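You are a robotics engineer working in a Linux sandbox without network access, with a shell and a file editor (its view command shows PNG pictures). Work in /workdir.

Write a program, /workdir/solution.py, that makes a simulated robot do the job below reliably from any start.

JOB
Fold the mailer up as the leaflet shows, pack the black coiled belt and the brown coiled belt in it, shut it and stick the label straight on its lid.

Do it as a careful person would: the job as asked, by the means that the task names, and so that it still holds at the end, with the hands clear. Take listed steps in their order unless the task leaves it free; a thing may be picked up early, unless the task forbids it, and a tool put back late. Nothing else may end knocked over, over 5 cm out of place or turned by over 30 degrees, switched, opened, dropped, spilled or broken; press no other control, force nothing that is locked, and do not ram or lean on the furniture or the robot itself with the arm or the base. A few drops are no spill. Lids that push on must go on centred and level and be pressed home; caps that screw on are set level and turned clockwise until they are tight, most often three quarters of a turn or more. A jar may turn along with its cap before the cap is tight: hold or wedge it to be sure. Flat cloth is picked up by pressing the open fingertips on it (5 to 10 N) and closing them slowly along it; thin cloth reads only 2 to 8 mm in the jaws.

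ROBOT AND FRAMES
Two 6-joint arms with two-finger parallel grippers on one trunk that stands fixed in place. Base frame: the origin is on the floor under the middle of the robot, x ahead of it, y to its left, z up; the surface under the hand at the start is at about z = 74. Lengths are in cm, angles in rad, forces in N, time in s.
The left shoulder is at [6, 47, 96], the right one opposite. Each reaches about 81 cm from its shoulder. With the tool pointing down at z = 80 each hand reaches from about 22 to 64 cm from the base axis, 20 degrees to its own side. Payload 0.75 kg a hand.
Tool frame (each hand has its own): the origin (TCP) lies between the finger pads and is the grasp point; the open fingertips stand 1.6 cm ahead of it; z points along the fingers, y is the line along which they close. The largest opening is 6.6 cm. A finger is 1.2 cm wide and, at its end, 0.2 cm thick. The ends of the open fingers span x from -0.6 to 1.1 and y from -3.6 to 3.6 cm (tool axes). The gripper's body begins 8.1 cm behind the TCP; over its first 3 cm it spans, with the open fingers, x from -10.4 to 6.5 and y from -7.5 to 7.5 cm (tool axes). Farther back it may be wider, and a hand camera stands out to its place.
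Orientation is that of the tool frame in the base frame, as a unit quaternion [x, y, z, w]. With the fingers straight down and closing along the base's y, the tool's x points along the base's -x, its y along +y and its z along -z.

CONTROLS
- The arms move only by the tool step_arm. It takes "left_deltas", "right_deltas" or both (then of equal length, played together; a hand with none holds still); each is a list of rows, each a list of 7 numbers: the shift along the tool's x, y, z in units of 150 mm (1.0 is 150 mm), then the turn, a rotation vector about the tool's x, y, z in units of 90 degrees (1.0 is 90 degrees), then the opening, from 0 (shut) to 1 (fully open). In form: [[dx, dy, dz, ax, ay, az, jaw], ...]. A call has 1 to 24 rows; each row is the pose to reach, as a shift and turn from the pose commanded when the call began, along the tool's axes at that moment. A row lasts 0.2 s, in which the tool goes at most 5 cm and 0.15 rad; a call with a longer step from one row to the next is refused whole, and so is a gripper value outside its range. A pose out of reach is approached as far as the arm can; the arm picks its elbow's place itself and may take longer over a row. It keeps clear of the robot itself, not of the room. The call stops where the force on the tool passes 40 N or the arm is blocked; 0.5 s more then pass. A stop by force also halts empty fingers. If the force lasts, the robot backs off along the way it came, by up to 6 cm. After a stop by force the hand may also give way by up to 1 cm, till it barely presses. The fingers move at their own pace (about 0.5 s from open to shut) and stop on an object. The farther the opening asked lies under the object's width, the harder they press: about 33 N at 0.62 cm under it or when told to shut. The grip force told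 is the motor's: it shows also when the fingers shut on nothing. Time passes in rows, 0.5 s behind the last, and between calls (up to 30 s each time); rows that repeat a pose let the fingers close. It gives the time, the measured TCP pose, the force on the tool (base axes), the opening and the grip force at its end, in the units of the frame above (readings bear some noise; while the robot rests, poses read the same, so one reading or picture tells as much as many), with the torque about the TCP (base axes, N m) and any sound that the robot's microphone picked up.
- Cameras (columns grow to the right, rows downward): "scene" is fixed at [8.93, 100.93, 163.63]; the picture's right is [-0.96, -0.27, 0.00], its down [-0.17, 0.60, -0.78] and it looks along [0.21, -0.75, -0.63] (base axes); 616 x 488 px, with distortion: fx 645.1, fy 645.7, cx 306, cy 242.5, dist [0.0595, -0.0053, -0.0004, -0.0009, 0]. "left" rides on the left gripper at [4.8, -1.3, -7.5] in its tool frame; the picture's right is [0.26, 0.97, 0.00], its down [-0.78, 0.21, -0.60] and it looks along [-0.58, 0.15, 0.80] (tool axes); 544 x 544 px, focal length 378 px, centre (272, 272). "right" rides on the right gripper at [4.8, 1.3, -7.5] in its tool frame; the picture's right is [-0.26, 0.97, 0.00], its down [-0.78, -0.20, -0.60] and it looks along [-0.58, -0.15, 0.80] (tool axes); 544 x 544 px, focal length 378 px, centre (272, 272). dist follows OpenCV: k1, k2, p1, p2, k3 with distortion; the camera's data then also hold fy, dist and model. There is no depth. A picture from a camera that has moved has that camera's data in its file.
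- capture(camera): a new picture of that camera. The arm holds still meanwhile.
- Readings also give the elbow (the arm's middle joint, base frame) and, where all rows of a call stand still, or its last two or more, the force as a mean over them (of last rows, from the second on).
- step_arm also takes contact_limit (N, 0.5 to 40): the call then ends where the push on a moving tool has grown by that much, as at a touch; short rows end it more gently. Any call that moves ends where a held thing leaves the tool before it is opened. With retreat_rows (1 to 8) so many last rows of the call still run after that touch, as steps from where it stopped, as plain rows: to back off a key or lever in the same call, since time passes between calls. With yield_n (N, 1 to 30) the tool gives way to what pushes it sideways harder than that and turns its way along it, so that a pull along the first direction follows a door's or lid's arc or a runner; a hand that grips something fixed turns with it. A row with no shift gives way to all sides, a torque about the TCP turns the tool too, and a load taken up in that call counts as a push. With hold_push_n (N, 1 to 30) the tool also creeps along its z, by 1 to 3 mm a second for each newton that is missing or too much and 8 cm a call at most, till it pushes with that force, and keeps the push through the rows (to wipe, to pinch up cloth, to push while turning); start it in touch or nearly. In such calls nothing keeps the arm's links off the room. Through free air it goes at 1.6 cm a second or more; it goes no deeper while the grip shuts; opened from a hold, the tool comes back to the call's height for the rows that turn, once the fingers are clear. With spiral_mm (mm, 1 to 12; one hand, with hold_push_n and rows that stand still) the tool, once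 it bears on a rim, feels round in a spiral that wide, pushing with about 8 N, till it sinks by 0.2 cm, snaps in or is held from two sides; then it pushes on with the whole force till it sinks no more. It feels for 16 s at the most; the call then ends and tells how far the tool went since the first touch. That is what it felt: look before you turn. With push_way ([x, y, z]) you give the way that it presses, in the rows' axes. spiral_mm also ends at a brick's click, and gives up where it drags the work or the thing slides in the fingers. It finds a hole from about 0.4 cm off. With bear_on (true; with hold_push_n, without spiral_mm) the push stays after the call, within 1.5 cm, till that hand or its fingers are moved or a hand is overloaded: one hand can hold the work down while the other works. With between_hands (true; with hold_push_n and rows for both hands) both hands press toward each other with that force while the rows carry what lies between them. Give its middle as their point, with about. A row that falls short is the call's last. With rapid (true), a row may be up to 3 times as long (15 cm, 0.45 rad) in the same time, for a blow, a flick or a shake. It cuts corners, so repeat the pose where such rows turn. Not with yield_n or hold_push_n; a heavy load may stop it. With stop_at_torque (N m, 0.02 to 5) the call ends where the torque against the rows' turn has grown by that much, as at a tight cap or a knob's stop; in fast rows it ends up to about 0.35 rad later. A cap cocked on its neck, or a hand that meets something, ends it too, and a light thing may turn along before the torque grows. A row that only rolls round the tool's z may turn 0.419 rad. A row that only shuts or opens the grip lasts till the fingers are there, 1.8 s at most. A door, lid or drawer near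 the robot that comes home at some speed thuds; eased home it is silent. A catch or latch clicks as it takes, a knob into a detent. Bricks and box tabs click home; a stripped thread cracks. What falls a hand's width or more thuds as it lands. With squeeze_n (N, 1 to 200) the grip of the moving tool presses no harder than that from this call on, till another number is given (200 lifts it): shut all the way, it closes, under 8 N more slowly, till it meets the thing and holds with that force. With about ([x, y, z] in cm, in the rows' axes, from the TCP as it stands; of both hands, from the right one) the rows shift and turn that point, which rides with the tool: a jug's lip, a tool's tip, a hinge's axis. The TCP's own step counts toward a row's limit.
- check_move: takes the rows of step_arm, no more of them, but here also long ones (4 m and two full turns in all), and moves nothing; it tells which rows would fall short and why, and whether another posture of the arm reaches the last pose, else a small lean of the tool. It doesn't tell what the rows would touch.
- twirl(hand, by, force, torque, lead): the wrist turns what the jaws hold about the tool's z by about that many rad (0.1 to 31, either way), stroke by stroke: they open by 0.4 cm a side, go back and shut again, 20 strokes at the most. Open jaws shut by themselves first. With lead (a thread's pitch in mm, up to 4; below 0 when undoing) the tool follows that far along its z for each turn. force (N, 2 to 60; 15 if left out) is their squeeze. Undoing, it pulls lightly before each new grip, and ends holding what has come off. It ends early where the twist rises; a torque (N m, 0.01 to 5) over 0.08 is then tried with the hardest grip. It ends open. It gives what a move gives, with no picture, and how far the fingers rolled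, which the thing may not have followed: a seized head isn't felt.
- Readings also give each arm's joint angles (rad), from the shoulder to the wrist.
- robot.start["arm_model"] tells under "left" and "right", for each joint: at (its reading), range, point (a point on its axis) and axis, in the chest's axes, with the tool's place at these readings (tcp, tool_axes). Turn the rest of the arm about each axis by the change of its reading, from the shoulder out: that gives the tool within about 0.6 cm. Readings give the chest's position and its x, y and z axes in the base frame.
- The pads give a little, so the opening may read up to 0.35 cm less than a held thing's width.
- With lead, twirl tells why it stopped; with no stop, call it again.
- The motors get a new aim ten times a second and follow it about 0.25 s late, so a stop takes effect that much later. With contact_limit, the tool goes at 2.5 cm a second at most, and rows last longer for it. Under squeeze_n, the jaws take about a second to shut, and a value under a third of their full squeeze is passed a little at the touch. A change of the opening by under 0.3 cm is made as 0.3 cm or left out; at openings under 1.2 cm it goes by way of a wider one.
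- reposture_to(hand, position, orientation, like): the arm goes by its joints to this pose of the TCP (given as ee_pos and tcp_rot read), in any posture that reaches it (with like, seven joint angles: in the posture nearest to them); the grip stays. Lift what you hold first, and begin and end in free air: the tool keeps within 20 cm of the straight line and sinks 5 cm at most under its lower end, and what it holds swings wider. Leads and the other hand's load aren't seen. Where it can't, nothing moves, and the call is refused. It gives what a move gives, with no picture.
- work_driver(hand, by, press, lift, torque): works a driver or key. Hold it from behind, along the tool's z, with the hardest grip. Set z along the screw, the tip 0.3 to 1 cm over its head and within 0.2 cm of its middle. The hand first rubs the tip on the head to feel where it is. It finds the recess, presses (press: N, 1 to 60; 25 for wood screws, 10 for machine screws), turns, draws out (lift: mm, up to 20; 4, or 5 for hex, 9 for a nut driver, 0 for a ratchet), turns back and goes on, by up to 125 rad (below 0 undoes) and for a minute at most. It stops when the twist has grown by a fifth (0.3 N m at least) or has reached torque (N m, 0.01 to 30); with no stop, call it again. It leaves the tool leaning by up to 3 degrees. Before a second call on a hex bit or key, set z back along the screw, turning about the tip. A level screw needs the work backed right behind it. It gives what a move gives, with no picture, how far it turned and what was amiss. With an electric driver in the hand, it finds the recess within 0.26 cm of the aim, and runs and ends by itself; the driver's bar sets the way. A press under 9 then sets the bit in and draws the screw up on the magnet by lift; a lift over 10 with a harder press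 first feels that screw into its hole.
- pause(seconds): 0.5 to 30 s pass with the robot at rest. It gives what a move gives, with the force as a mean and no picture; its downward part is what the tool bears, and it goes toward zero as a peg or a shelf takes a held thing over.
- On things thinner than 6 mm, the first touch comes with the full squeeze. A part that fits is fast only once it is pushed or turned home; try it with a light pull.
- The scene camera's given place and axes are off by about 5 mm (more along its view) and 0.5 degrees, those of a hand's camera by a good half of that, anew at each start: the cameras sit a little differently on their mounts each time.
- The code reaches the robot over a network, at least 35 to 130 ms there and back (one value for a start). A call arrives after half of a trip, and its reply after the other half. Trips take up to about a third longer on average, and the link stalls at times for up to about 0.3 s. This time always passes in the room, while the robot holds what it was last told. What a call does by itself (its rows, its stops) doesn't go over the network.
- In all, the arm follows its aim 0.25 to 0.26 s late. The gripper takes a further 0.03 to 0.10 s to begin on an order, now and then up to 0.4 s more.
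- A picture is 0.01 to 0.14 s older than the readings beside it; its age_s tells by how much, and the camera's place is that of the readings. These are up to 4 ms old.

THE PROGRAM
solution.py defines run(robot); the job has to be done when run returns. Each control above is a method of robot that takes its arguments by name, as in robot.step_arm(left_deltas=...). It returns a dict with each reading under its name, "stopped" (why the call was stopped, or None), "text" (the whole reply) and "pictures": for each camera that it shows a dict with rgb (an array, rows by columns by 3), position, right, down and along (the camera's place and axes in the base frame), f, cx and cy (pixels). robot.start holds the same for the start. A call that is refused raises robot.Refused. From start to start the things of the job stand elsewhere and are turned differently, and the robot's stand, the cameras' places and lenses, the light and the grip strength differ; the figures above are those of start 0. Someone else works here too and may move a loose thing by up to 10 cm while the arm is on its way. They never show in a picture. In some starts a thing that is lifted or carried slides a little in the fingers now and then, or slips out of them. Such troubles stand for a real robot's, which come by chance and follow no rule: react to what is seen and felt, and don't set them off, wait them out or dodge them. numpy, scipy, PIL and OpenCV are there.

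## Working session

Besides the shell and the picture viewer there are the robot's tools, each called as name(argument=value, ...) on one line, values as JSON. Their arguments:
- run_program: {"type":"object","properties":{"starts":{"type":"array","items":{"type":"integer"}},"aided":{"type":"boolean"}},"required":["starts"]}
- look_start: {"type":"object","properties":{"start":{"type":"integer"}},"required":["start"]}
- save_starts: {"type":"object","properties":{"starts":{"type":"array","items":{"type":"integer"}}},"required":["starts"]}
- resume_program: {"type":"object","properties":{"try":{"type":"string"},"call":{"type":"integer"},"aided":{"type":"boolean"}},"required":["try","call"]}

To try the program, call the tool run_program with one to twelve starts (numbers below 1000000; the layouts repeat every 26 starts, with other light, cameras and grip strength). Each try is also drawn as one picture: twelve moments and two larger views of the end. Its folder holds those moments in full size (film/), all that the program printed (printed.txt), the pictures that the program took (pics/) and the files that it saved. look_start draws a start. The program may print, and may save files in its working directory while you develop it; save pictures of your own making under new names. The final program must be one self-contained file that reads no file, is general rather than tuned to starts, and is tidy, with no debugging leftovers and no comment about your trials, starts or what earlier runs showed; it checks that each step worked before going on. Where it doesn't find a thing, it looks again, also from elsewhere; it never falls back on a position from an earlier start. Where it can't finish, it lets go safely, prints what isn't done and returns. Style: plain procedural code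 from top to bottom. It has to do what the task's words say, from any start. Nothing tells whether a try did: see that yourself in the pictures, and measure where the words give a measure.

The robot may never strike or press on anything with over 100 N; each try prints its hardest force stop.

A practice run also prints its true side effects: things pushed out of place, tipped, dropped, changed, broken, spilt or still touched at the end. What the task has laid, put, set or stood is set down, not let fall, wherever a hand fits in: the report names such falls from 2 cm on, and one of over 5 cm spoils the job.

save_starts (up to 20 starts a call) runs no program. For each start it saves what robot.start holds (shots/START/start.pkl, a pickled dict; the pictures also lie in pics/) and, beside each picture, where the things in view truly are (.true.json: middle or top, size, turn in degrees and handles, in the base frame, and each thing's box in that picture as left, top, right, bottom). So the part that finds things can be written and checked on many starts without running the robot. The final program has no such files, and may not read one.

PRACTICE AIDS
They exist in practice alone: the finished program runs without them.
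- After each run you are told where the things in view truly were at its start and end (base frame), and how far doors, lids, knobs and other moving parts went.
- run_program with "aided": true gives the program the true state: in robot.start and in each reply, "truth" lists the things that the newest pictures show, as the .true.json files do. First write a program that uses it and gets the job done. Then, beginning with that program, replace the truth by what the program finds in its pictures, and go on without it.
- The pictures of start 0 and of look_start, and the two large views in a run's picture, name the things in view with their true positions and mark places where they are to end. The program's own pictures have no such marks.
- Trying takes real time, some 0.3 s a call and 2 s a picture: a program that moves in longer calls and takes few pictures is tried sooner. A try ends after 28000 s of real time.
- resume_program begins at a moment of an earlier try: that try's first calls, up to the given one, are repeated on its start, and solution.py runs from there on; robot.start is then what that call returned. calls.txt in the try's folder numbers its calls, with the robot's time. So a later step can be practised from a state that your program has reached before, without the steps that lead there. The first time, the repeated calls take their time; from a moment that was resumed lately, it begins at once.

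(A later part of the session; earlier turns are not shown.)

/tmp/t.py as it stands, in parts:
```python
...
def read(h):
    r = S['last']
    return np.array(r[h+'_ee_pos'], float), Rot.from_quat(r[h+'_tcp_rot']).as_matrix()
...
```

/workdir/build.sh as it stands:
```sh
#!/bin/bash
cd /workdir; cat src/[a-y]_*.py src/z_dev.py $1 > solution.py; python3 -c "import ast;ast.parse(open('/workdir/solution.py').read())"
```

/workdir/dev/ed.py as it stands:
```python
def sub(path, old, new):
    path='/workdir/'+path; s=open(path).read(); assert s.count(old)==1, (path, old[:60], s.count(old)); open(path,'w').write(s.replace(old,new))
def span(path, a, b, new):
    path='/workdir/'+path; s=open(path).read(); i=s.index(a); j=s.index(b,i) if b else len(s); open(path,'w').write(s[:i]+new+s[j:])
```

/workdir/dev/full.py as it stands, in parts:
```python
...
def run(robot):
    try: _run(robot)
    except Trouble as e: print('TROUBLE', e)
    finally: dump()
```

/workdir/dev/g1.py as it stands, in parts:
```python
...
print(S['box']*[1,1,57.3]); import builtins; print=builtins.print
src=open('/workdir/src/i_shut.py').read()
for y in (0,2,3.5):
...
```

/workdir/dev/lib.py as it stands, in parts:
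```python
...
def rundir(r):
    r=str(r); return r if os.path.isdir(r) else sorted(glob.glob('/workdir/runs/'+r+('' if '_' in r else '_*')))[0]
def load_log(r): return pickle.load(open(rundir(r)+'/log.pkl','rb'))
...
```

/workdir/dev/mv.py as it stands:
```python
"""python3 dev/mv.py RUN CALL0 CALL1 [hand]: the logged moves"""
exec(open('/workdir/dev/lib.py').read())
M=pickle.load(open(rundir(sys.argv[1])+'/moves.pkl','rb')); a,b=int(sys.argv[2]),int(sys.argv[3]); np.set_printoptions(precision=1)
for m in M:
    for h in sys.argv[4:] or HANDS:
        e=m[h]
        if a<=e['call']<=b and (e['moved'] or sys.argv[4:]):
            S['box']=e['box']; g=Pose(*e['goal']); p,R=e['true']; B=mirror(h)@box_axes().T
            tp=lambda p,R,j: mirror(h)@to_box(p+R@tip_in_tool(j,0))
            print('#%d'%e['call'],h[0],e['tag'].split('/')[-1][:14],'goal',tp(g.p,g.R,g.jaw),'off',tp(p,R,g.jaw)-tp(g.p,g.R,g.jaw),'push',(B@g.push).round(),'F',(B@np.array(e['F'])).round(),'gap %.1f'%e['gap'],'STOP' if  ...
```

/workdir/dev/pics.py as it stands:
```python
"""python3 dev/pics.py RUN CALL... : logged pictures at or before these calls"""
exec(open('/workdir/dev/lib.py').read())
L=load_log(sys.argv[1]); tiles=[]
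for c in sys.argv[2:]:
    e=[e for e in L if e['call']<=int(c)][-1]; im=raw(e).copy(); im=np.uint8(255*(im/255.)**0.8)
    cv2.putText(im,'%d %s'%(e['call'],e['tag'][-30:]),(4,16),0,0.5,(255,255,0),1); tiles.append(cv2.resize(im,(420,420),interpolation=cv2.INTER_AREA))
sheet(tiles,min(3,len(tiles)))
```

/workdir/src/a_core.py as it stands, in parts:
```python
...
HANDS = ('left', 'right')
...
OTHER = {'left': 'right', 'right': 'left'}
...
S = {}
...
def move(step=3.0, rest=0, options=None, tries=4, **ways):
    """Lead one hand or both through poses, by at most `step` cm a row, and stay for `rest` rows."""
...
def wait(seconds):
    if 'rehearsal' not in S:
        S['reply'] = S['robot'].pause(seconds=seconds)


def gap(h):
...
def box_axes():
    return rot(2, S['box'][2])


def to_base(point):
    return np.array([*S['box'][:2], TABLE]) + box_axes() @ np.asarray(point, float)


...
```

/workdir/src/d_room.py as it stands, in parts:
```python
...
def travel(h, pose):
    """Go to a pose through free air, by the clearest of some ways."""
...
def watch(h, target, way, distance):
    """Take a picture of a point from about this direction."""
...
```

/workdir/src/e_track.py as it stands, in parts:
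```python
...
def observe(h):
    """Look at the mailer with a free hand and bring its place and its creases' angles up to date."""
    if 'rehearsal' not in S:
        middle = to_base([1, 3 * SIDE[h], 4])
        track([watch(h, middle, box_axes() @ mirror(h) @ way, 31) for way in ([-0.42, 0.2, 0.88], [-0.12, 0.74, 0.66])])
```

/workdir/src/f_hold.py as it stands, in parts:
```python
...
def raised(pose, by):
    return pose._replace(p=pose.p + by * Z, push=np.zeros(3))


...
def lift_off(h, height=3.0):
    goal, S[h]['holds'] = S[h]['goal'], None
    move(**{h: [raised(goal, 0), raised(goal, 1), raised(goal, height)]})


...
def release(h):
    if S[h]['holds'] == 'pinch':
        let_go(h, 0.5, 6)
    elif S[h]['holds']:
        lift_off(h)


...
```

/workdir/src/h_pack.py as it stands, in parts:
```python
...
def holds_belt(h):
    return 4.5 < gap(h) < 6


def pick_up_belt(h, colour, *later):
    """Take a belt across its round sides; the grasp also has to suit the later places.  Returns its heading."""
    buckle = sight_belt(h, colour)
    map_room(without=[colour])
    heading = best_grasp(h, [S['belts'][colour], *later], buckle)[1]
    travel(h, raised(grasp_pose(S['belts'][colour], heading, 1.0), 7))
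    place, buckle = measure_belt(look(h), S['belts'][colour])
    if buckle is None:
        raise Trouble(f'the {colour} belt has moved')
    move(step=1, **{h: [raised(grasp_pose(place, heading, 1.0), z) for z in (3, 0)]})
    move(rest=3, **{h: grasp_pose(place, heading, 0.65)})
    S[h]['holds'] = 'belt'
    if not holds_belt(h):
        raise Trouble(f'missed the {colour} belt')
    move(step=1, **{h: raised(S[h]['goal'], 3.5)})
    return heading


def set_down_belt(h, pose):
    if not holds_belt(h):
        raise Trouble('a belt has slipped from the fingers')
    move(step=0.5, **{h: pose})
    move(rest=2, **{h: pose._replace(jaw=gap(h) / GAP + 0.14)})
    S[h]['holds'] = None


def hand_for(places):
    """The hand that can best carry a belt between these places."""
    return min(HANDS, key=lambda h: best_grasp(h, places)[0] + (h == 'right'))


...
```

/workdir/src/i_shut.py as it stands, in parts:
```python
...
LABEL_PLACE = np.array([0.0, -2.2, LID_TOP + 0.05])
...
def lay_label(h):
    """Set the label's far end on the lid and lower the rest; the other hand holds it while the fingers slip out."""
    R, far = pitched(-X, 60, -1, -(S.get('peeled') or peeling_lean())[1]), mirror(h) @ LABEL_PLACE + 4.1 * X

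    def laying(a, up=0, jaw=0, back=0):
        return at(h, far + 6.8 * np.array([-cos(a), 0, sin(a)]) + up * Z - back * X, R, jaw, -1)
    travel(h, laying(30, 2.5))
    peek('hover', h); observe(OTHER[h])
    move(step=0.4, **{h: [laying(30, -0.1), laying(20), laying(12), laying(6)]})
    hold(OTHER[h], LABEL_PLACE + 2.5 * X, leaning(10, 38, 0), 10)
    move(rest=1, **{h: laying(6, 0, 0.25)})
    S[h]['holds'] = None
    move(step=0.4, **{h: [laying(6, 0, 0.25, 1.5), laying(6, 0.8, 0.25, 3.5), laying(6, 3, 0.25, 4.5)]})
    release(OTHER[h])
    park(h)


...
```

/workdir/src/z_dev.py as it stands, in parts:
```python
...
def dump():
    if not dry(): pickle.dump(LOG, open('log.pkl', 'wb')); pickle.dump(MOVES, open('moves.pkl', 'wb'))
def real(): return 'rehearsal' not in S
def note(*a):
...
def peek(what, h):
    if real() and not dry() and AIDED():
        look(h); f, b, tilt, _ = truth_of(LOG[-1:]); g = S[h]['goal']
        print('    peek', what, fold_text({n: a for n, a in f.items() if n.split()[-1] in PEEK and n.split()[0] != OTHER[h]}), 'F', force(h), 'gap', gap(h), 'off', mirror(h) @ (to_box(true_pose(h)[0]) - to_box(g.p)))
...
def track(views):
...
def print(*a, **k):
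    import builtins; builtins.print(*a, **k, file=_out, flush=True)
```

resume_program(try="074_start2", call=530, aided=true)

```text
start 2: the program ran to its end; ended at 1491 s after 98 calls; force stops 0; side effects: none; picture: runs/078_start2/film.png
truly, at the start (base frame, cm): mailer middle [25.0, 2.1, 74.1], turned -92.0 degrees; coiled belt middle [50.4, 24.0, 74.9], turned 82.0 degrees; mailer inside top [25.4, 2.1, 74.3], turned -92.0 degrees; coiled belt middle [40.7, 21.7, 74.9], turned 128.0 degrees; label middle [32.5, -27.9, 81.5], turned -67.0 degrees; mailer right back ear middle [32.6, -8.9, 74.1], turned to 0.0 degrees (shut 90.0, open 0.0); mailer right lid wing middle [40.7, -8.2, 74.1], turned to 0.0 degrees (shut 90.0, open 0.0); mailer back wall middle [33.1, 1.9, 74.1], turned to -0.0 degrees (shut 90.0, open 0.0); mailer right outer wall middle [24.6, -9.7, 74.1], turned to -0.0 degrees (shut 90.0, open 0.0); mailer left back ear middle [33.3, 12.6, 74.1], turned to 0.0 degrees (shut 90.0, open 0.0); mailer left lid wing middle [41.4, 11.4, 74.1], turned to 0.0 degrees (shut 90.0, open 0.0); mailer right wall top middle [24.5, -13.0, 74.1], turned to -0.0 degrees (shut 90.0, open 0.0); mailer lid middle [41.0, 1.6, 74.1], turned to -0.0 degrees (shut 90.0, open 0.0); mailer right inner wall middle [24.4, -16.2, 74.1], turned to -0.0 degrees (shut 90.0, open 0.0); label feeder middle [36.4, -26.2, 77.7], turned -67.0 degrees; mailer left inner wall middle [25.6, 20.4, 74.1], turned to -0.0 degrees (shut 90.0, open 0.0)
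truly, at the end (base frame, cm): label middle [37.4, 7.9, 80.0], turned -77.0 degrees; label feeder middle [36.4, -26.2, 77.7], turned -67.0 degrees; mailer left wall top middle [35.1, 18.6, 80.1], turned to 85.9 degrees (shut 90.0, open 0.0); coiled belt middle [38.4, 35.8, 74.9], turned -130.0 degrees; mailer left outer wall middle [35.0, 18.9, 77.1], turned to 89.5 degrees (shut 90.0, open 0.0); mailer left lid wing middle [35.5, 17.5, 77.7], turned to 99.2 degrees (shut 90.0, open 0.0); mailer lid middle [37.0, 10.3, 79.8], turned to 91.5 degrees (shut 90.0, open 0.0); mailer front wall middle [31.9, 9.2, 77.1], turned to 89.3 degrees (shut 90.0, open 0.0); mailer tuck flap middle [32.2, 9.2, 77.0], turned to 88.1 degrees (shut 90.0, open 0.0); mailer back wall middle [41.9, 11.4, 77.1], turned to 91.2 degrees (shut 90.0, open 0.0); mailer right wall top middle [38.8, 2.0, 80.0], turned to 94.4 degrees (shut 90.0, open 0.0); mailer right inner wall middle [38.7, 2.4, 77.1], turned to 84.9 degrees (shut 90.0, open 0.0); mailer right outer wall middle [38.9, 1.7, 77.1], turned to 89.6 degrees (shut 90.0, open 0.0)
truly, parts that move: mailer right back ear turns from 90 (shut) to 0 (open) degrees: 0 at the start, 0 to 0 on the way, 0 at the end; mailer right lid wing turns from 90 (shut) to 0 (open) degrees: 0 at the start, 0 to 99.4 on the way, 99.4 at the end; mailer back wall turns from 90 (shut) to 0 (open) degrees: -0 at the start, -0 to 91.3 on the way, 91.2 at the end; mailer right outer wall turns from 90 (shut) to 0 (open) degrees: -0 at the start, -0 to 89.6 on the way, 89.6 at the end; mailer left back ear turns from 90 (shut) to 0 (open) degrees: 0 at the start, 0 to 0 on the way, 0 at the end; mailer left lid wing turns from 90 (shut) to 0 (open) degrees: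 0 at the start, 0 to 99.4 on the way, 99.2 at the end; mailer right wall top turns from 90 (shut) to 0 (open) degrees: -0 at the start, -0 to 94.4 on the way, 94.4 at the end; mailer lid turns from 90 (shut) to 0 (open) degrees: -0 at the start, -1.3 to 91.5 on the way, 91.5 at the end
    peek creased lid=68 tuck=67 F [ 0.52 -1.26  5.3 ] gap 0.0 off [ 0.01  0.19 -0.23]
shut_mailer t=1328 #546 moved [0. 0. 0.] | lid=39 ri=87 
    peek astride lid=40 tuck=67 F [-0.58 -0.27  2.9 ] gap 5.11 off [-0.02  0.18 -0.06]
    peek pressed lid=51 tuck=73 F [ 2.54 -5.66 -1.1 ] gap 4.83 off [-0.14  0.07 -0.11]
    peek bent lid=54 tuck=116 F [-0.6 -5.   0. ] gap 3.4 off [ 0.01  0.06 -0.01]
    peek in lid=71 tuck=114 F [-1.95 -2.1   2.9 ] gap 3.4 off [ 0.02 -0.02  0.14]
    peek down lid=90 tuck=90 F [ 0.64 -1.18  5.3 ] gap 5.2 off [ 0.39  0.39 -0.35]
shut_mailer t=1362 #564 moved [0. 0. 0.] | lw=99 rw=99 rt=94 
shut_mailer t=1390 #576 moved [0. 0. 0.] |  
stick_label t=1405 #582 moved [0. 0. 0.] |  
    stick_label/peel_label lean (36, -5)
    peek pinched lid=92 tuck=88 F [0.85 0.72 8.5 ] gap 0.0 off [0.37 0.04 0.3 ]
    peek hover lid=92 tuck=88 F [-2.88  7.64  1.4 ] gap 0.0 off [-0.01  0.07 -0.26]
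stick_label/lay_label t=1430 #595 moved [0. 0. 0.] |  
    label [ 0.33 -2.04 10.7 ] 0 35 [82.4, 86.9]
stick_label t=1487 #624 moved [-0.1  0.   0. ] |  
    label [-0.08 -2.45  6.  ] -1 3 [79.8, 80.2]
```

```bash
cd /workdir; python3 dev/pics.py 078_start2 587 593 595 622 624 630; python3 dev/mv.py 078_start2 584 590 right
```

```text
#585 r travel goal [-16.4  36.3   9.6] off [-0.1  0.3 -0.1] push [0. 0. 0.] F [ 1. -1.  1.] gap 5.0 
#586 r peel_label goal [-15.7  36.4   8.1] off [0.4 0.  0.3] push [0. 0. 0.] F [1. 1. 8.] gap 0.0 
#588 r peel_label goal [-12.8  36.   13.8] off [-0.   0.1 -0.1] push [0. 0. 0.] F [ 0.  1. -4.] gap 0.0 
#589 r peel_label goal [-12.8  36.   17.8] off [ 0.   0.1 -0.2] push [0. 0. 0.] F [ 0. -0. -4.] gap 0.0 
#590 r travel goal [-1.8  2.2 12.2] off [-0.   0.1 -0.3] push [0. 0. 0.] F [-3.  8.  1.] gap 0.0 
```

View /workdir/tmp/s.png

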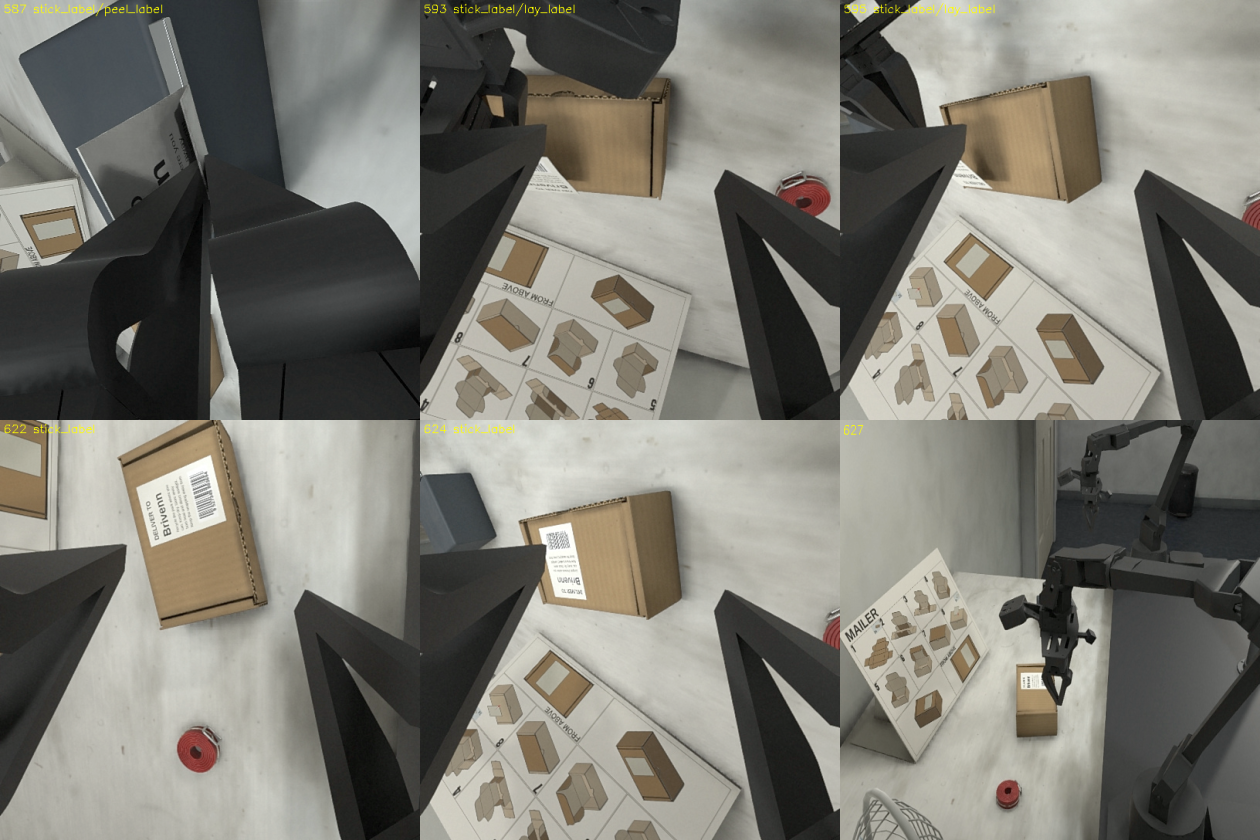

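```bash
cd /workdir; head -8 runs/074_start5/out.txt | cut -c1-200; python3 - <<'E'
exec(open('/workdir/dev/lib.py').read())
import builtins; print=builtins.print
for r in ('074_start5','074_start2'):
    M=pickle.load(open(rundir(r)+'/moves.pkl','rb'))
    for m in M:
        for h in HANDS:
            e=m[h]
            if e['moved'] and 'belt' in e['tag'] and e['call']<100: print(e['call'],h[0],e['tag'][-28:],np.round(e['goal'][0],1),np.round(e['true'][0]-e['goal'][0],1),np.round(e['F']),e['gap'])
    for e in load_log(r):
        if 'belt' in e and e['call']<100: print(e['call'],np.round(e['belt'],1),[(t['centre'],t['yaw']) for t in e['truth'] if 'belt' in t['name']])
E
python3 dev/pics.py 074_start5 46 49 52 64 67 70
```

```text
    calibrate/calibrate calibrated 0.49
Trying to put the black belt aside: missed the black belt
clear_belts_away/back_off t=117 #60 moved [0. 0. 0.] |  
  >> pick_up_back_wall ('left',) stay 1.07
    pick_up_back_wall/pry pry -0.19 45.0 -0.03
  >> crease_back_wall ('left',) [41.9  0.6 -7.6] 0.06
raise_back_wall t=215 #100 moved [-0.1 -0.5  0.1] |  
raise_back_wall t=241 #108 moved [ 0.  -0.3 -1. ] | lbe=28 
46 l ck_up_belt/sight_belt/travel [45.2 22.9 94.9] [ 0.  -0.2  0.2] [-7.  3. -1.] 6.6
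48 l ove_belt/pick_up_belt/travel [47.7 23.1 83.2] [-0.2 -0.1  0.1] [ 1. -0.  2.] 6.6
50 l _away/move_belt/pick_up_belt [47.7 23.1 76.2] [0.5 0.2 0.8] [-1.  1.  3.] 6.6
51 l _away/move_belt/pick_up_belt [47.7 23.1 76.2] [ 0.  -0.   0.2] [0. 0. 2.] 4.32
53 l clear_belts_away/back_off [47.7 24.4 81.9] [-0.1 -0.1 -0.1] [ 6. -2. -3.] 4.32
55 r clear_belts_away/back_off [ 27. -36. 104.] [-0.1 -0.4 -0.1] [ 2.  1. -3.] 6.6
57 l r_belts_away/back_off/travel [24.5  3.5 97.9] [ 0.1 -0.1 -0.1] [-2.  5. -1.] 6.6
59 l r_belts_away/back_off/travel [27.4 16.1 92.6] [0.  0.2 0.1] [ 4. -3. -1.] 6.6
61 l ck_up_belt/sight_belt/travel [45.9 22.8 94.9] [-0.1  0.  -0.1] [-8.  3. -2.] 6.6
63 l ove_belt/pick_up_belt/travel [40.9 21.9 84.1] [-0.  -0.1  0.1] [0. 0. 2.] 6.6
64 l ove_belt/pick_up_belt/travel [40.4 21.8 83.2] [0.1 0.1 0.1] [ 0. -2.  1.] 6.6
66 l _away/move_belt/pick_up_belt [40.4 21.8 76.2] [-0.1 -0.   0. ] [-4.  4.  2.] 6.6
67 l _away/move_belt/pick_up_belt [40.4 21.8 76.2] [-0.1 -0.1 -0. ] [-4.  4.  5.] 5.12
68 l _away/move_belt/pick_up_belt [40.4 21.8 79.7] [-0.  -0.2 -0. ] [ 1. -0. -4.] 5.12
69 l _belts_away/move_belt/travel [37.  31.3 79.7] [ 0.1 -0.2 -0. ] [ 5. -3. -4.] 5.12
70 l away/move_belt/set_down_belt [37.  31.3 76.2] [-0.1  0.   0.2] [-2.  1.  1.] 5.12
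71 l away/move_belt/set_down_belt [37.  31.3 76.2] [-0.1  0.   0.1] [-2.  1.  2.] 6.04
72 l elts_away/move_belt/lift_off [37.  31.3 82.2] [ 0.1 -0.1  0. ] [-0.  0. -3.] 6.04
73 l move_belt/park/travel [ 27.  36. 101.] [-0.   0.  -0.1] [ 2. -2. -2.] 6.6
47 [47.5 22.5] [([48.4, 22.2, 74.9], 87.0), ([68.5, 34.0, 74.9], 136.0), ([48.4, 30.8, 74.9], -130.0)]
49 [47.7 22.4] [([48.4, 22.2, 74.9], 87.0), ([68.5, 34.0, 74.9], 136.0), ([48.4, 30.8, 74.9], -130.0)]
62 [40.5 22. ] [([41.1, 22.4, 74.9], 86.0), ([68.5, 34.0, 74.9], 136.0), ([48.4, 30.8, 74.9], -130.0)]
65 [40.4 22.6] [([41.1, 22.4, 74.9], 86.0), ([68.5, 34.0, 74.9], 136.0), ([48.4, 30.8, 74.9], -130.0)]
46 l ck_up_belt/sight_belt/travel [39.2 22.9 94.9] [-0.   0.1  0.1] [-4.  3.  0.] 6.6
48 l ove_belt/pick_up_belt/travel [41.4 21.2 83.2] [ 0.1 -0.2  0.2] [-7.  4.  2.] 6.6
50 l _away/move_belt/pick_up_belt [41.4 21.2 76.2] [ 0.1 -0.2  0.2] [-2.  2.  2.] 6.6
51 l _away/move_belt/pick_up_belt [41.4 21.2 76.2] [ 0.1 -0.1  0.1] [-5.  4.  2.] 5.13
52 l _away/move_belt/pick_up_belt [41.4 21.2 79.7] [-0. -0. -0.] [ 2. -1. -5.] 5.13
53 l _belts_away/move_belt/travel [29.5 31.4 79.7] [ 0.  -0.2  0.2] [ 4. -4. -4.] 5.13
54 l away/move_belt/set_down_belt [29.5 31.4 76.2] [ 0.  -0.2  0.2] [-1.  0.  2.] 5.13
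55 l away/move_belt/set_down_belt [29.5 31.4 76.2] [ 0.1 -0.2  0.2] [-1.  0.  2.] 6.05
56 l elts_away/move_belt/lift_off [29.5 31.4 82.2] [ 0.1 -0.2  0.2] [ 0. -1. -5.] 6.05
57 l move_belt/park/travel [ 27.  36. 101.] [-0.1 -0.  -0.1] [ 1.  0. -4.] 6.6
58 l ck_up_belt/sight_belt/travel [48.2 24.9 94.9] [-0.1 -0.1  0.1] [-7.  3. -0.] 6.6
60 l ove_belt/pick_up_belt/travel [50.7 24.8 83.2] [-0.2 -0.1 -0.2] [3. 0. 1.] 6.6
62 l _away/move_belt/pick_up_belt [50.7 24.8 76.2] [-0.  -0.1  0.1] [-4.  1.  3.] 6.6
63 l _away/move_belt/pick_up_belt [50.7 24.8 76.2] [ 0.  -0.1  0.1] [-5.  1.  4.] 5.13
64 l _away/move_belt/pick_up_belt [50.7 24.8 79.7] [-0.2 -0.  -0.2] [ 0. -0. -4.] 5.24
65 l _belts_away/move_belt/travel [50.6 24.8 79.5] [0. 0. 0.] [-0.  0.  0.] 4.3
66 l _belts_away/move_belt/travel [53.1 38.7 79.7] [0.1 0.2 0.4] [-7.  0.  1.] 4.3
68 l clear_belts_away/back_off [53.3 40.  85.4] [-0.1  0.  -0. ] [ 0.  0. -4.] 4.3
70 r clear_belts_away/back_off [ 26.7 -36.4 103.8] [ 0.1  0.1 -0.2] [ 0.  1. -4.] 6.6
72 l r_belts_away/back_off/travel [17.8 10.6 97.8] [ 0.1  0.1 -0.2] [-1.  6. -2.] 6.6
74 l r_belts_away/back_off/travel [24.8 21.8 92.7] [-0.1  0.  -0.2] [ 4. -2. -1.] 6.6
76 l ck_up_belt/sight_belt/travel [48.8 24.5 94.9] [0.  0.1 0.2] [-7.  1. -2.] 6.6
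78 l ove_belt/pick_up_belt/travel [50.8 24.8 83.2] [ 0.1 -0.   0.1] [ 0. -0.  3.] 6.6
80 l _away/move_belt/pick_up_belt [50.8 24.8 76.2] [-0.1  0.1  0.1] [-3.  3.  2.] 6.6
81 l _away/move_belt/pick_up_belt [50.8 24.8 76.2] [-0.1  0.1  0.1] [-5.  2.  4.] 5.13
82 l _away/move_belt/pick_up_belt [50.8 24.8 79.7] [-0.   0.2 -0. ] [ 2. -1. -4.] 5.13
83 l _belts_away/move_belt/travel [53.1 38.7 79.7] [0.  0.3 0.3] [-6. -0.  2.] 5.13
84 l away/move_belt/set_down_belt [53.1 38.7 76.2] [-0.   0.2  0.2] [-6.  0.  1.] 5.13
85 l away/move_belt/set_down_belt [53.1 38.7 76.2] [0.2 0.2 0.2] [-1.  0.  1.] 6.12
86 l elts_away/move_belt/lift_off [53.1 38.7 82.2] [0.  0.1 0.1] [ 0.  0. -4.] 6.12
87 l move_belt/park/travel [ 27.  36. 101.] [-0.1 -0.1 -0.3] [ 3. -2.  0.] 6.42
47 [41. 22.] [([50.4, 24.0, 74.9], 82.0), ([40.7, 21.7, 74.9], 128.0), ([38.4, 35.8, 74.9], -130.0)]
49 [40.9 21.8] [([50.4, 24.0, 74.9], 82.0), ([40.7, 21.7, 74.9], 128.0), ([38.4, 35.8, 74.9], -130.0)]
59 [50.5 24.5] [([50.4, 24.0, 74.9], 82.0), ([28.8, 32.1, 74.9], 129.0), ([38.4, 35.8, 74.9], -130.0)]
61 [50.6 24.1] [([50.4, 24.0, 74.9], 82.0), ([28.8, 32.1, 74.9], 129.0), ([38.4, 35.8, 74.9], -130.0)]
77 [50.5 24.5] [([50.5, 24.0, 74.9], 85.0), ([28.8, 32.1, 74.9], 129.0), ([38.4, 35.8, 74.9], -130.0)]
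79 [50.7 24.1] [([50.5, 24.0, 74.9], 85.0), ([28.8, 32.1, 74.9], 129.0), ([38.4, 35.8, 74.9], -130.0)]
```

View /workdir/tmp/s.png

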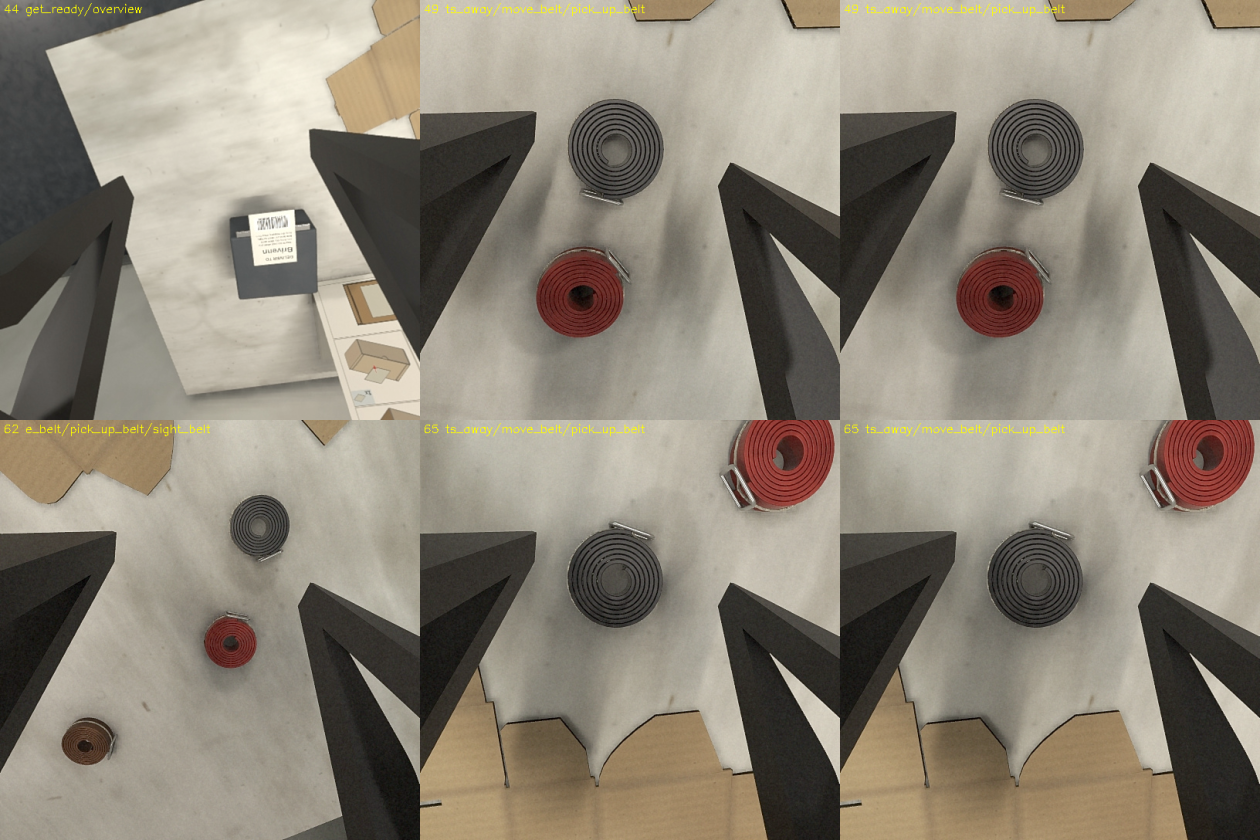

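```bash
cd /workdir; python3 - <<'E'
exec(open('/workdir/dev/ed.py').read())
sub('src/f_hold.py',"""    elif S[h]['holds']:
        lift_off(h)
""","""    elif S[h]['holds'] == 'belt':
        put_back_belt(h)
    elif S[h]['holds'] == 'press':
        lift_off(h)
""")
sub('src/h_pack.py',"""    S[h]['holds'] = 'belt'
""","""    S[h].update(holds='belt', took=S[h]['goal'])
""")
sub('src/h_pack.py',"def hand_for(places):",'''def put_back_belt(h):
    """Set a belt down where it was taken, if the hand still has it."""
    if holds_belt(h):
        travel(h, raised(S[h]['took'], 3.5))
        set_down_belt(h, S[h]['took'])
    S[h]['holds'] = None
    move(**{h: S[h]['goal']._replace(jaw=max(S[h]['goal'].jaw, 0.9))})


def hand_for(places):''')
sub('src/i_shut.py',"    peek('hover', h); observe(OTHER[h])\n","""    if 'rehearsal' not in S:
        middle = to_base(LABEL_PLACE + 4 * Z + X)
        track([watch(OTHER[h], middle, box_axes() @ way, 24) for way in ([0.3, 0.75, 0.6], [0.35, 0.35, 0.87])])
""")
sub('src/z_dev.py',"    finally: dump()" if False else "def real():","def real():")
E
cat dev/full.py; ./build.sh dev/full.py; python3 dev/dry.py 22 -v | tail; (dev/alldry.sh > tmp/alldry.txt 2>&1 &)
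```

```text
_run = run
def run(robot):
    try: _run(robot)
    except Trouble as e: print('TROUBLE', e)
    finally: dump()
== layout 22
  >> pick_up_back_wall ('left',) [30.8  6.5  6.9] 0.0
  >> raise_back_wall/drag drag ([0, 18], np.float64(0.1)) ([-3, 18], np.float64(0.1))
  >> crease_back_wall ('left',) [44.8  4.5 -5.1] 0.03
  >> overfold_back_wall ('left',) [44.8  4.5  2.9] 0.0
  >> stand_back_wall/drag drag ([-3, 18], np.float64(0.1)) ([-3, 18], np.float64(0.1))
  >> press_label ('left',) [41.8  8.5 15. ] 0.0
  !! HANDS r build_side/roll_side_wall 0.5
  !! ROOM r stick_label/peel_label/travel -0.8 [ 15.4 -29.9  86.5]
calls 376 pics 65 time 1084 cpu 42
```

run_program(starts=[104,105,107,108,109,110,112,113,116,121,126,129], aided=true)

```text
start 104: the program crashed; ended at 191 s after 84 calls; force stops 0; side effects: none; picture: runs/079_start104/film.png
truly, at the start (base frame, cm): mailer middle [28.7, 4.7, 74.1], turned -110.0 degrees; coiled belt middle [27.4, 33.0, 74.9], turned -168.0 degrees; mailer inside top [29.1, 4.6, 74.3], turned -110.0 degrees; coiled belt middle [59.0, 10.9, 74.9], turned 33.0 degrees; label middle [38.0, -30.9, 81.5], turned -101.0 degrees; mailer left inner wall middle [35.1, 21.8, 74.1], turned to -0.0 degrees (shut 90.0, open 0.0); mailer left wall top middle [34.0, 18.8, 74.1], turned to -0.0 degrees (shut 90.0, open 0.0); coiled belt middle [43.4, 30.8, 74.9], turned -130.0 degrees; mailer left outer wall middle [32.9, 15.8, 74.1], turned to -0.0 degrees (shut 90.0, open 0.0); mailer right back ear middle [32.4, -8.1, 74.1], turned to 0.0 degrees (shut 90.0, open 0.0); mailer left back ear middle [39.9, 12.0, 74.1], turned to 0.0 degrees (shut 90.0, open 0.0); mailer right lid wing middle [40.4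, -10.1, 74.1], turned to 0.0 degrees (shut 90.0, open 0.0); mailer right outer wall middle [24.6, -6.3, 74.1], turned to -0.0 degrees (shut 90.0, open 0.0); mailer right wall top middle [23.5, -9.4, 74.1], turned to -0.0 degrees (shut 90.0, open 0.0); mailer left front ear middle [25.0, 17.6, 74.1], turned to -0.0 degrees (shut 90.0, open 0.0); mailer back wall middle [36.3, 1.9, 74.1], turned to -0.0 degrees (shut 90.0, open 0.0)
truly, at the end (base frame, cm): mailer middle [31.8, 4.8, 74.2], turned -94.0 degrees; coiled belt middle [27.4, 33.0, 74.9], turned -168.0 degrees; mailer inside top [32.2, 4.8, 74.3], turned -94.0 degrees; coiled belt middle [54.8, 32.3, 74.9], turned 33.0 degrees; label middle [38.0, -30.9, 81.5], turned -101.0 degrees; mailer left inner wall middle [33.0, 23.1, 74.2], turned to 0.0 degrees (shut 90.0, open 0.0); mailer left wall top middle [32.8, 19.9, 74.2], turned to -0.0 degrees (shut 90.0, open 0.0); mailer left outer wall middle [32.6, 16.6, 74.2], turned to -0.0 degrees (shut 90.0, open 0.0); mailer left front ear middle [24.6, 16.1, 74.2], turned to 0.0 degrees (shut 90.0, open 0.0); coiled belt middle [43.4, 30.8, 74.9], turned -130.0 degrees; mailer left back ear middle [40.5, 15.0, 74.2], turned to 0.0 degrees (shut 90.0, open 0.0); mailer left lid wing middle [48.5, 13.6, 74.2], turned to 0.0 degrees (shut 90.0, open 0.0); mailer front wall middle [23.8, 5.4, 74.2], turned to 0.0 degrees (shut 90.0, open 0.0); label feeder middle [42.2, -31.7, 77.7], turned -101.0 degrees; mailer back wall middle [39.9, 4.3, 74.2], turned to -0.0 degrees (shut 90.0, open 0.0); mailer lid middle [47.8, 3.8, 74.2], turned to 0.0 degrees (shut 90.0, open 0.0)
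truly, parts that move: mailer left inner wall turns from 90 (shut) to 0 (open) degrees: -0 at the start, -0 to 0.1 on the way, 0 at the end; mailer left wall top turns from 90 (shut) to 0 (open) degrees: -0 at the start, -0.1 to -0 on the way, -0 at the end; mailer left outer wall turns from 90 (shut) to 0 (open) degrees: -0 at the start, -0 to -0 on the way, -0 at the end; mailer right back ear turns from 90 (shut) to 0 (open) degrees: 0 at the start, 0 to 0 on the way, 0 at the end; mailer left back ear turns from 90 (shut) to 0 (open) degrees: 0 at the start, 0 to 0 on the way, 0 at the end; mailer right lid wing turns from 90 (shut) to 0 (open) degrees: 0 at the start, 0 to 0 on the way, 0 at the end; mailer right outer wall turns from 90 (shut) to 0 (open) degrees: -0 at the start, -0 to -0 on the way, 0 at the end; mailer right wall top turns from 90 (shut) to 0 (open) degrees: -0 at the start, -0 to -0 on the way, -0 at the end
Traceback (most recent call last):
  File "solution.py", line 2023, in run
    try: _run(robot)
         ~~~~^^^^^^^
  File "solution.py", line 1886, in run
    step()
    ~~~~^^
  File "solution.py", line 1853, in fold_first_corner
    ensure('raise the back wall', lambda: S['fold']['back'] > 35, raise_back_wall)
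    ~~~~~~^^^^^^^^^^^^^^^^^^^^^^^^^^^^^^^^^^^^^^^^^^^^^^^^^^^^^^^^^^^^^^^^^^^^^^^^
  File "solution.py", line 1826, in ensure
    step(*args)
    ~~~~^^^^^^^
  File "solution.py", line 1276, in raise_back_wall
    make_room((hold_back_wall, OTHER[h]), (pick_up_back_wall, h))
    ~~~~~~~~~^^^^^^^^^^^^^^^^^^^^^^^^^^^^^^^^^^^^^^^^^^^^^^^^^^^^
  File "solution.py", line 1119, in make_room
    observe(OTHER[holder or 'right'])
    ~~~~~~~^^^^^^^^^^^^^^^^^^^^^^^^^^
  File "solution.py", line 995, in observe
    track([watch(h, middle, box_axes() @ mirror(h) @ way, 31) for way in ([-0.42, 0.2, 0.88], [-0.12, 0.74, 0.66])])
    ~~~~~^^^^^^^^^^^^^^^^^^^^^^^^^^^^^^^^^^^^^^^^^^^^^^^^^^^^^^^^^^^^^^^^^^^^^^^^^^^^^^^^^^^^^^^^^^^^^^^^^^^^^^^^^^^
  File "solution.py", line 2001, in track
    save_state('s%d' % S['robot'].n)
    ~~~~~~~~~~^^^^^^^^^^^^^^^^^^^^^^
  File "solution.py", line 1950, in save_state
    pickle.dump(d, open(name + '.pkl', 'wb'))
    ~~~~~~~~~~~^^^^^^^^^^^^^^^^^^^^^^^^^^^^^^
_pickle.PicklingError: Can't pickle <class '<run_path>.Pose'>: import of module '<run_path>' failed

start 105: the program crashed; ended at 173 s after 83 calls; force stops 0; side effects: none; picture: runs/079_start105/film.png
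truly, at the start (base frame, cm): mailer middle [37.0, -4.6, 74.1], turned -124.0 degrees; coiled belt middle [55.3, 24.9, 74.9], turned 30.0 degrees; mailer inside top [37.3, -4.8, 74.3], turned -124.0 degrees; coiled belt middle [30.1, 36.6, 74.9], turned -123.0 degrees; label middle [43.9, -31.5, 81.5], turned -128.0 degrees; mailer right outer wall middle [30.5, -14.4, 74.1], turned to -0.0 degrees (shut 90.0, open 0.0); mailer right wall top middle [28.7, -17.2, 74.1], turned to -0.0 degrees (shut 90.0, open 0.0); mailer right back ear middle [37.7, -17.9, 74.1], turned to 0.0 degrees (shut 90.0, open 0.0); mailer right inner wall middle [26.9, -19.8, 74.1], turned to -0.0 degrees (shut 90.0, open 0.0); mailer right front ear middle [24.4, -9.1, 74.1], turned to -0.0 degrees (shut 90.0, open 0.0); mailer back wall middle [43.8, -9.1, 74.1], turned to -0.0 degrees (shut 90.0, open 0.0); mailer front wall middle [30.3, -0.1, 74.1], turned to 0.0 degrees (shut 90.0, open 0.0); mailer right lid wing middle [44.9, -21.7, 74.1], turned to 0.0 degrees (shut 90.0, open 0.0); mailer lid middle [50.4, -13.5, 74.1], turned to -0.0 degrees (shut 90.0, open 0.0); coiled belt middle [43.4, 30.8, 74.9], turned -130.0 degrees; mailer left front ear middle [36.3, 8.8, 74.1], turned to -0.0 degrees (shut 90.0, open 0.0)
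truly, at the end (base frame, cm): mailer middle [35.9, 4.4, 74.2], turned -111.0 degrees; coiled belt middle [55.4, 30.1, 74.9], turned 30.0 degrees; mailer inside top [36.2, 4.3, 74.3], turned -111.0 degrees; coiled belt middle [30.1, 36.6, 74.9], turned -123.0 degrees; label middle [43.9, -31.5, 81.5], turned -128.0 degrees; mailer left front ear middle [32.2, 17.3, 74.2], turned to 0.0 degrees (shut 90.0, open 0.0); mailer left inner wall middle [42.3, 21.5, 74.2], turned to 0.0 degrees (shut 90.0, open 0.0); coiled belt middle [43.4, 30.8, 74.9], turned -130.0 degrees; mailer left wall top middle [41.2, 18.5, 74.2], turned to -0.0 degrees (shut 90.0, open 0.0); mailer left outer wall middle [40.0, 15.4, 74.2], turned to 0.0 degrees (shut 90.0, open 0.0); mailer front wall middle [28.3, 7.3, 74.2], turned to 0.0 degrees (shut 90.0, open 0.0); mailer left back ear middle [47.1, 11.6, 74.2], turned to 0.0 degrees (shut 90.0, open 0.0); label feeder middle [47.3, -34.1, 77.7], turned -128.0 degrees; mailer back wall middle [43.4, 1.5, 74.2], turned to -0.0 degrees (shut 90.0, open 0.0); mailer left lid wing middle [54.4, 7.9, 74.2], turned to 0.0 degrees (shut 90.0, open 0.0); mailer right front ear middle [24.6, -2.8, 74.2], turned to 0.0 degrees (shut 90.0, open 0.0)
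truly, parts that move: mailer right outer wall turns from 90 (shut) to 0 (open) degrees: -0 at the start, -0 to -0 on the way, 0 at the end; mailer right wall top turns from 90 (shut) to 0 (open) degrees: -0 at the start, -0 to -0 on the way, -0 at the end; mailer right back ear turns from 90 (shut) to 0 (open) degrees: 0 at the start, 0 to 0 on the way, 0 at the end; mailer right inner wall turns from 90 (shut) to 0 (open) degrees: -0 at the start, -0 to 0.1 on the way, 0 at the end; mailer right front ear turns from 90 (shut) to 0 (open) degrees: -0 at the start, -0 to -0 on the way, 0 at the end; mailer back wall turns from 90 (shut) to 0 (open) degrees: -0 at the start, -0 to -0 on the way, -0 at the end; mailer front wall turns from 90 (shut) to 0 (open) degrees: 0 at the start, 0 to 0 on the way, 0 at the end; mailer right lid wing turns from 90 (shut) to 0 (open) degrees: 0 at the start, 0 to 0 on the way, 0 at the end
Traceback (most recent call last):
  File "solution.py", line 2023, in run
    try: _run(robot)
         ~~~~^^^^^^^
  File "solution.py", line 1886, in run
    step()
    ~~~~^^
  File "solution.py", line 1853, in fold_first_corner
    ensure('raise the back wall', lambda: S['fold']['back'] > 35, raise_back_wall)
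    ~~~~~~^^^^^^^^^^^^^^^^^^^^^^^^^^^^^^^^^^^^^^^^^^^^^^^^^^^^^^^^^^^^^^^^^^^^^^^^
  File "solution.py", line 1826, in ensure
    step(*args)
    ~~~~^^^^^^^
  File "solution.py", line 1276, in raise_back_wall
    make_room((hold_back_wall, OTHER[h]), (pick_up_back_wall, h))
    ~~~~~~~~~^^^^^^^^^^^^^^^^^^^^^^^^^^^^^^^^^^^^^^^^^^^^^^^^^^^^
  File "solution.py", line 1119, in make_room
    observe(OTHER[holder or 'right'])
    ~~~~~~~^^^^^^^^^^^^^^^^^^^^^^^^^^
  File "solution.py", line 995, in observe
    track([watch(h, middle, box_axes() @ mirror(h) @ way, 31) for way in ([-0.42, 0.2, 0.88], [-0.12, 0.74, 0.66])])
    ~~~~~^^^^^^^^^^^^^^^^^^^^^^^^^^^^^^^^^^^^^^^^^^^^^^^^^^^^^^^^^^^^^^^^^^^^^^^^^^^^^^^^^^^^^^^^^^^^^^^^^^^^^^^^^^^
  File "solution.py", line 2001, in track
    save_state('s%d' % S['robot'].n)
    ~~~~~~~~~~^^^^^^^^^^^^^^^^^^^^^^
  File "solution.py", line 1950, in save_state
    pickle.dump(d, open(name + '.pkl', 'wb'))
    ~~~~~~~~~~~^^^^^^^^^^^^^^^^^^^^^^^^^^^^^^
_pickle.PicklingError: Can't pickle <class '<run_path>.Pose'>: import of module '<run_path>' failed

start 107: the program ran to its end; ended at 67 s after 45 calls; force stops 0; side effects: none; picture: runs/079_start107/film.png
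truly, at the start (base frame, cm): mailer middle [34.5, -0.2, 74.1], turned -122.0 degrees; coiled belt middle [57.8, 29.9, 74.9], turned -177.0 degrees; mailer inside top [34.8, -0.4, 74.3], turned -122.0 degrees; coiled belt middle [34.8, 22.9, 74.9], turned 113.0 degrees; label middle [34.4, -30.5, 81.5], turned -71.0 degrees; mailer right back ear middle [35.6, -13.5, 74.1], turned to 0.0 degrees (shut 90.0, open 0.0); mailer right outer wall middle [28.3, -10.2, 74.1], turned to -0.0 degrees (shut 90.0, open 0.0); mailer right wall top middle [26.5, -13.0, 74.1], turned to -0.0 degrees (shut 90.0, open 0.0); mailer right inner wall middle [24.8, -15.7, 74.1], turned to -0.0 degrees (shut 90.0, open 0.0); label feeder middle [38.5, -29.1, 77.7], turned -71.0 degrees; mailer right lid wing middle [42.9, -17.0, 74.1], turned to 0.0 degrees (shut 90.0, open 0.0); mailer back wall middle [41.4, -4.5, 74.1], turned to -0.0 degrees (shut 90.0, open 0.0); mailer right front ear middle [22.1, -5.1, 74.1], turned to -0.0 degrees (shut 90.0, open 0.0); mailer lid middle [48.1, -8.6, 74.1], turned to -0.0 degrees (shut 90.0, open 0.0); mailer front wall middle [27.6, 4.1, 74.1], turned to 0.0 degrees (shut 90.0, open 0.0); mailer left front ear middle [33.4, 13.2, 74.1], turned to -0.0 degrees (shut 90.0, open 0.0)
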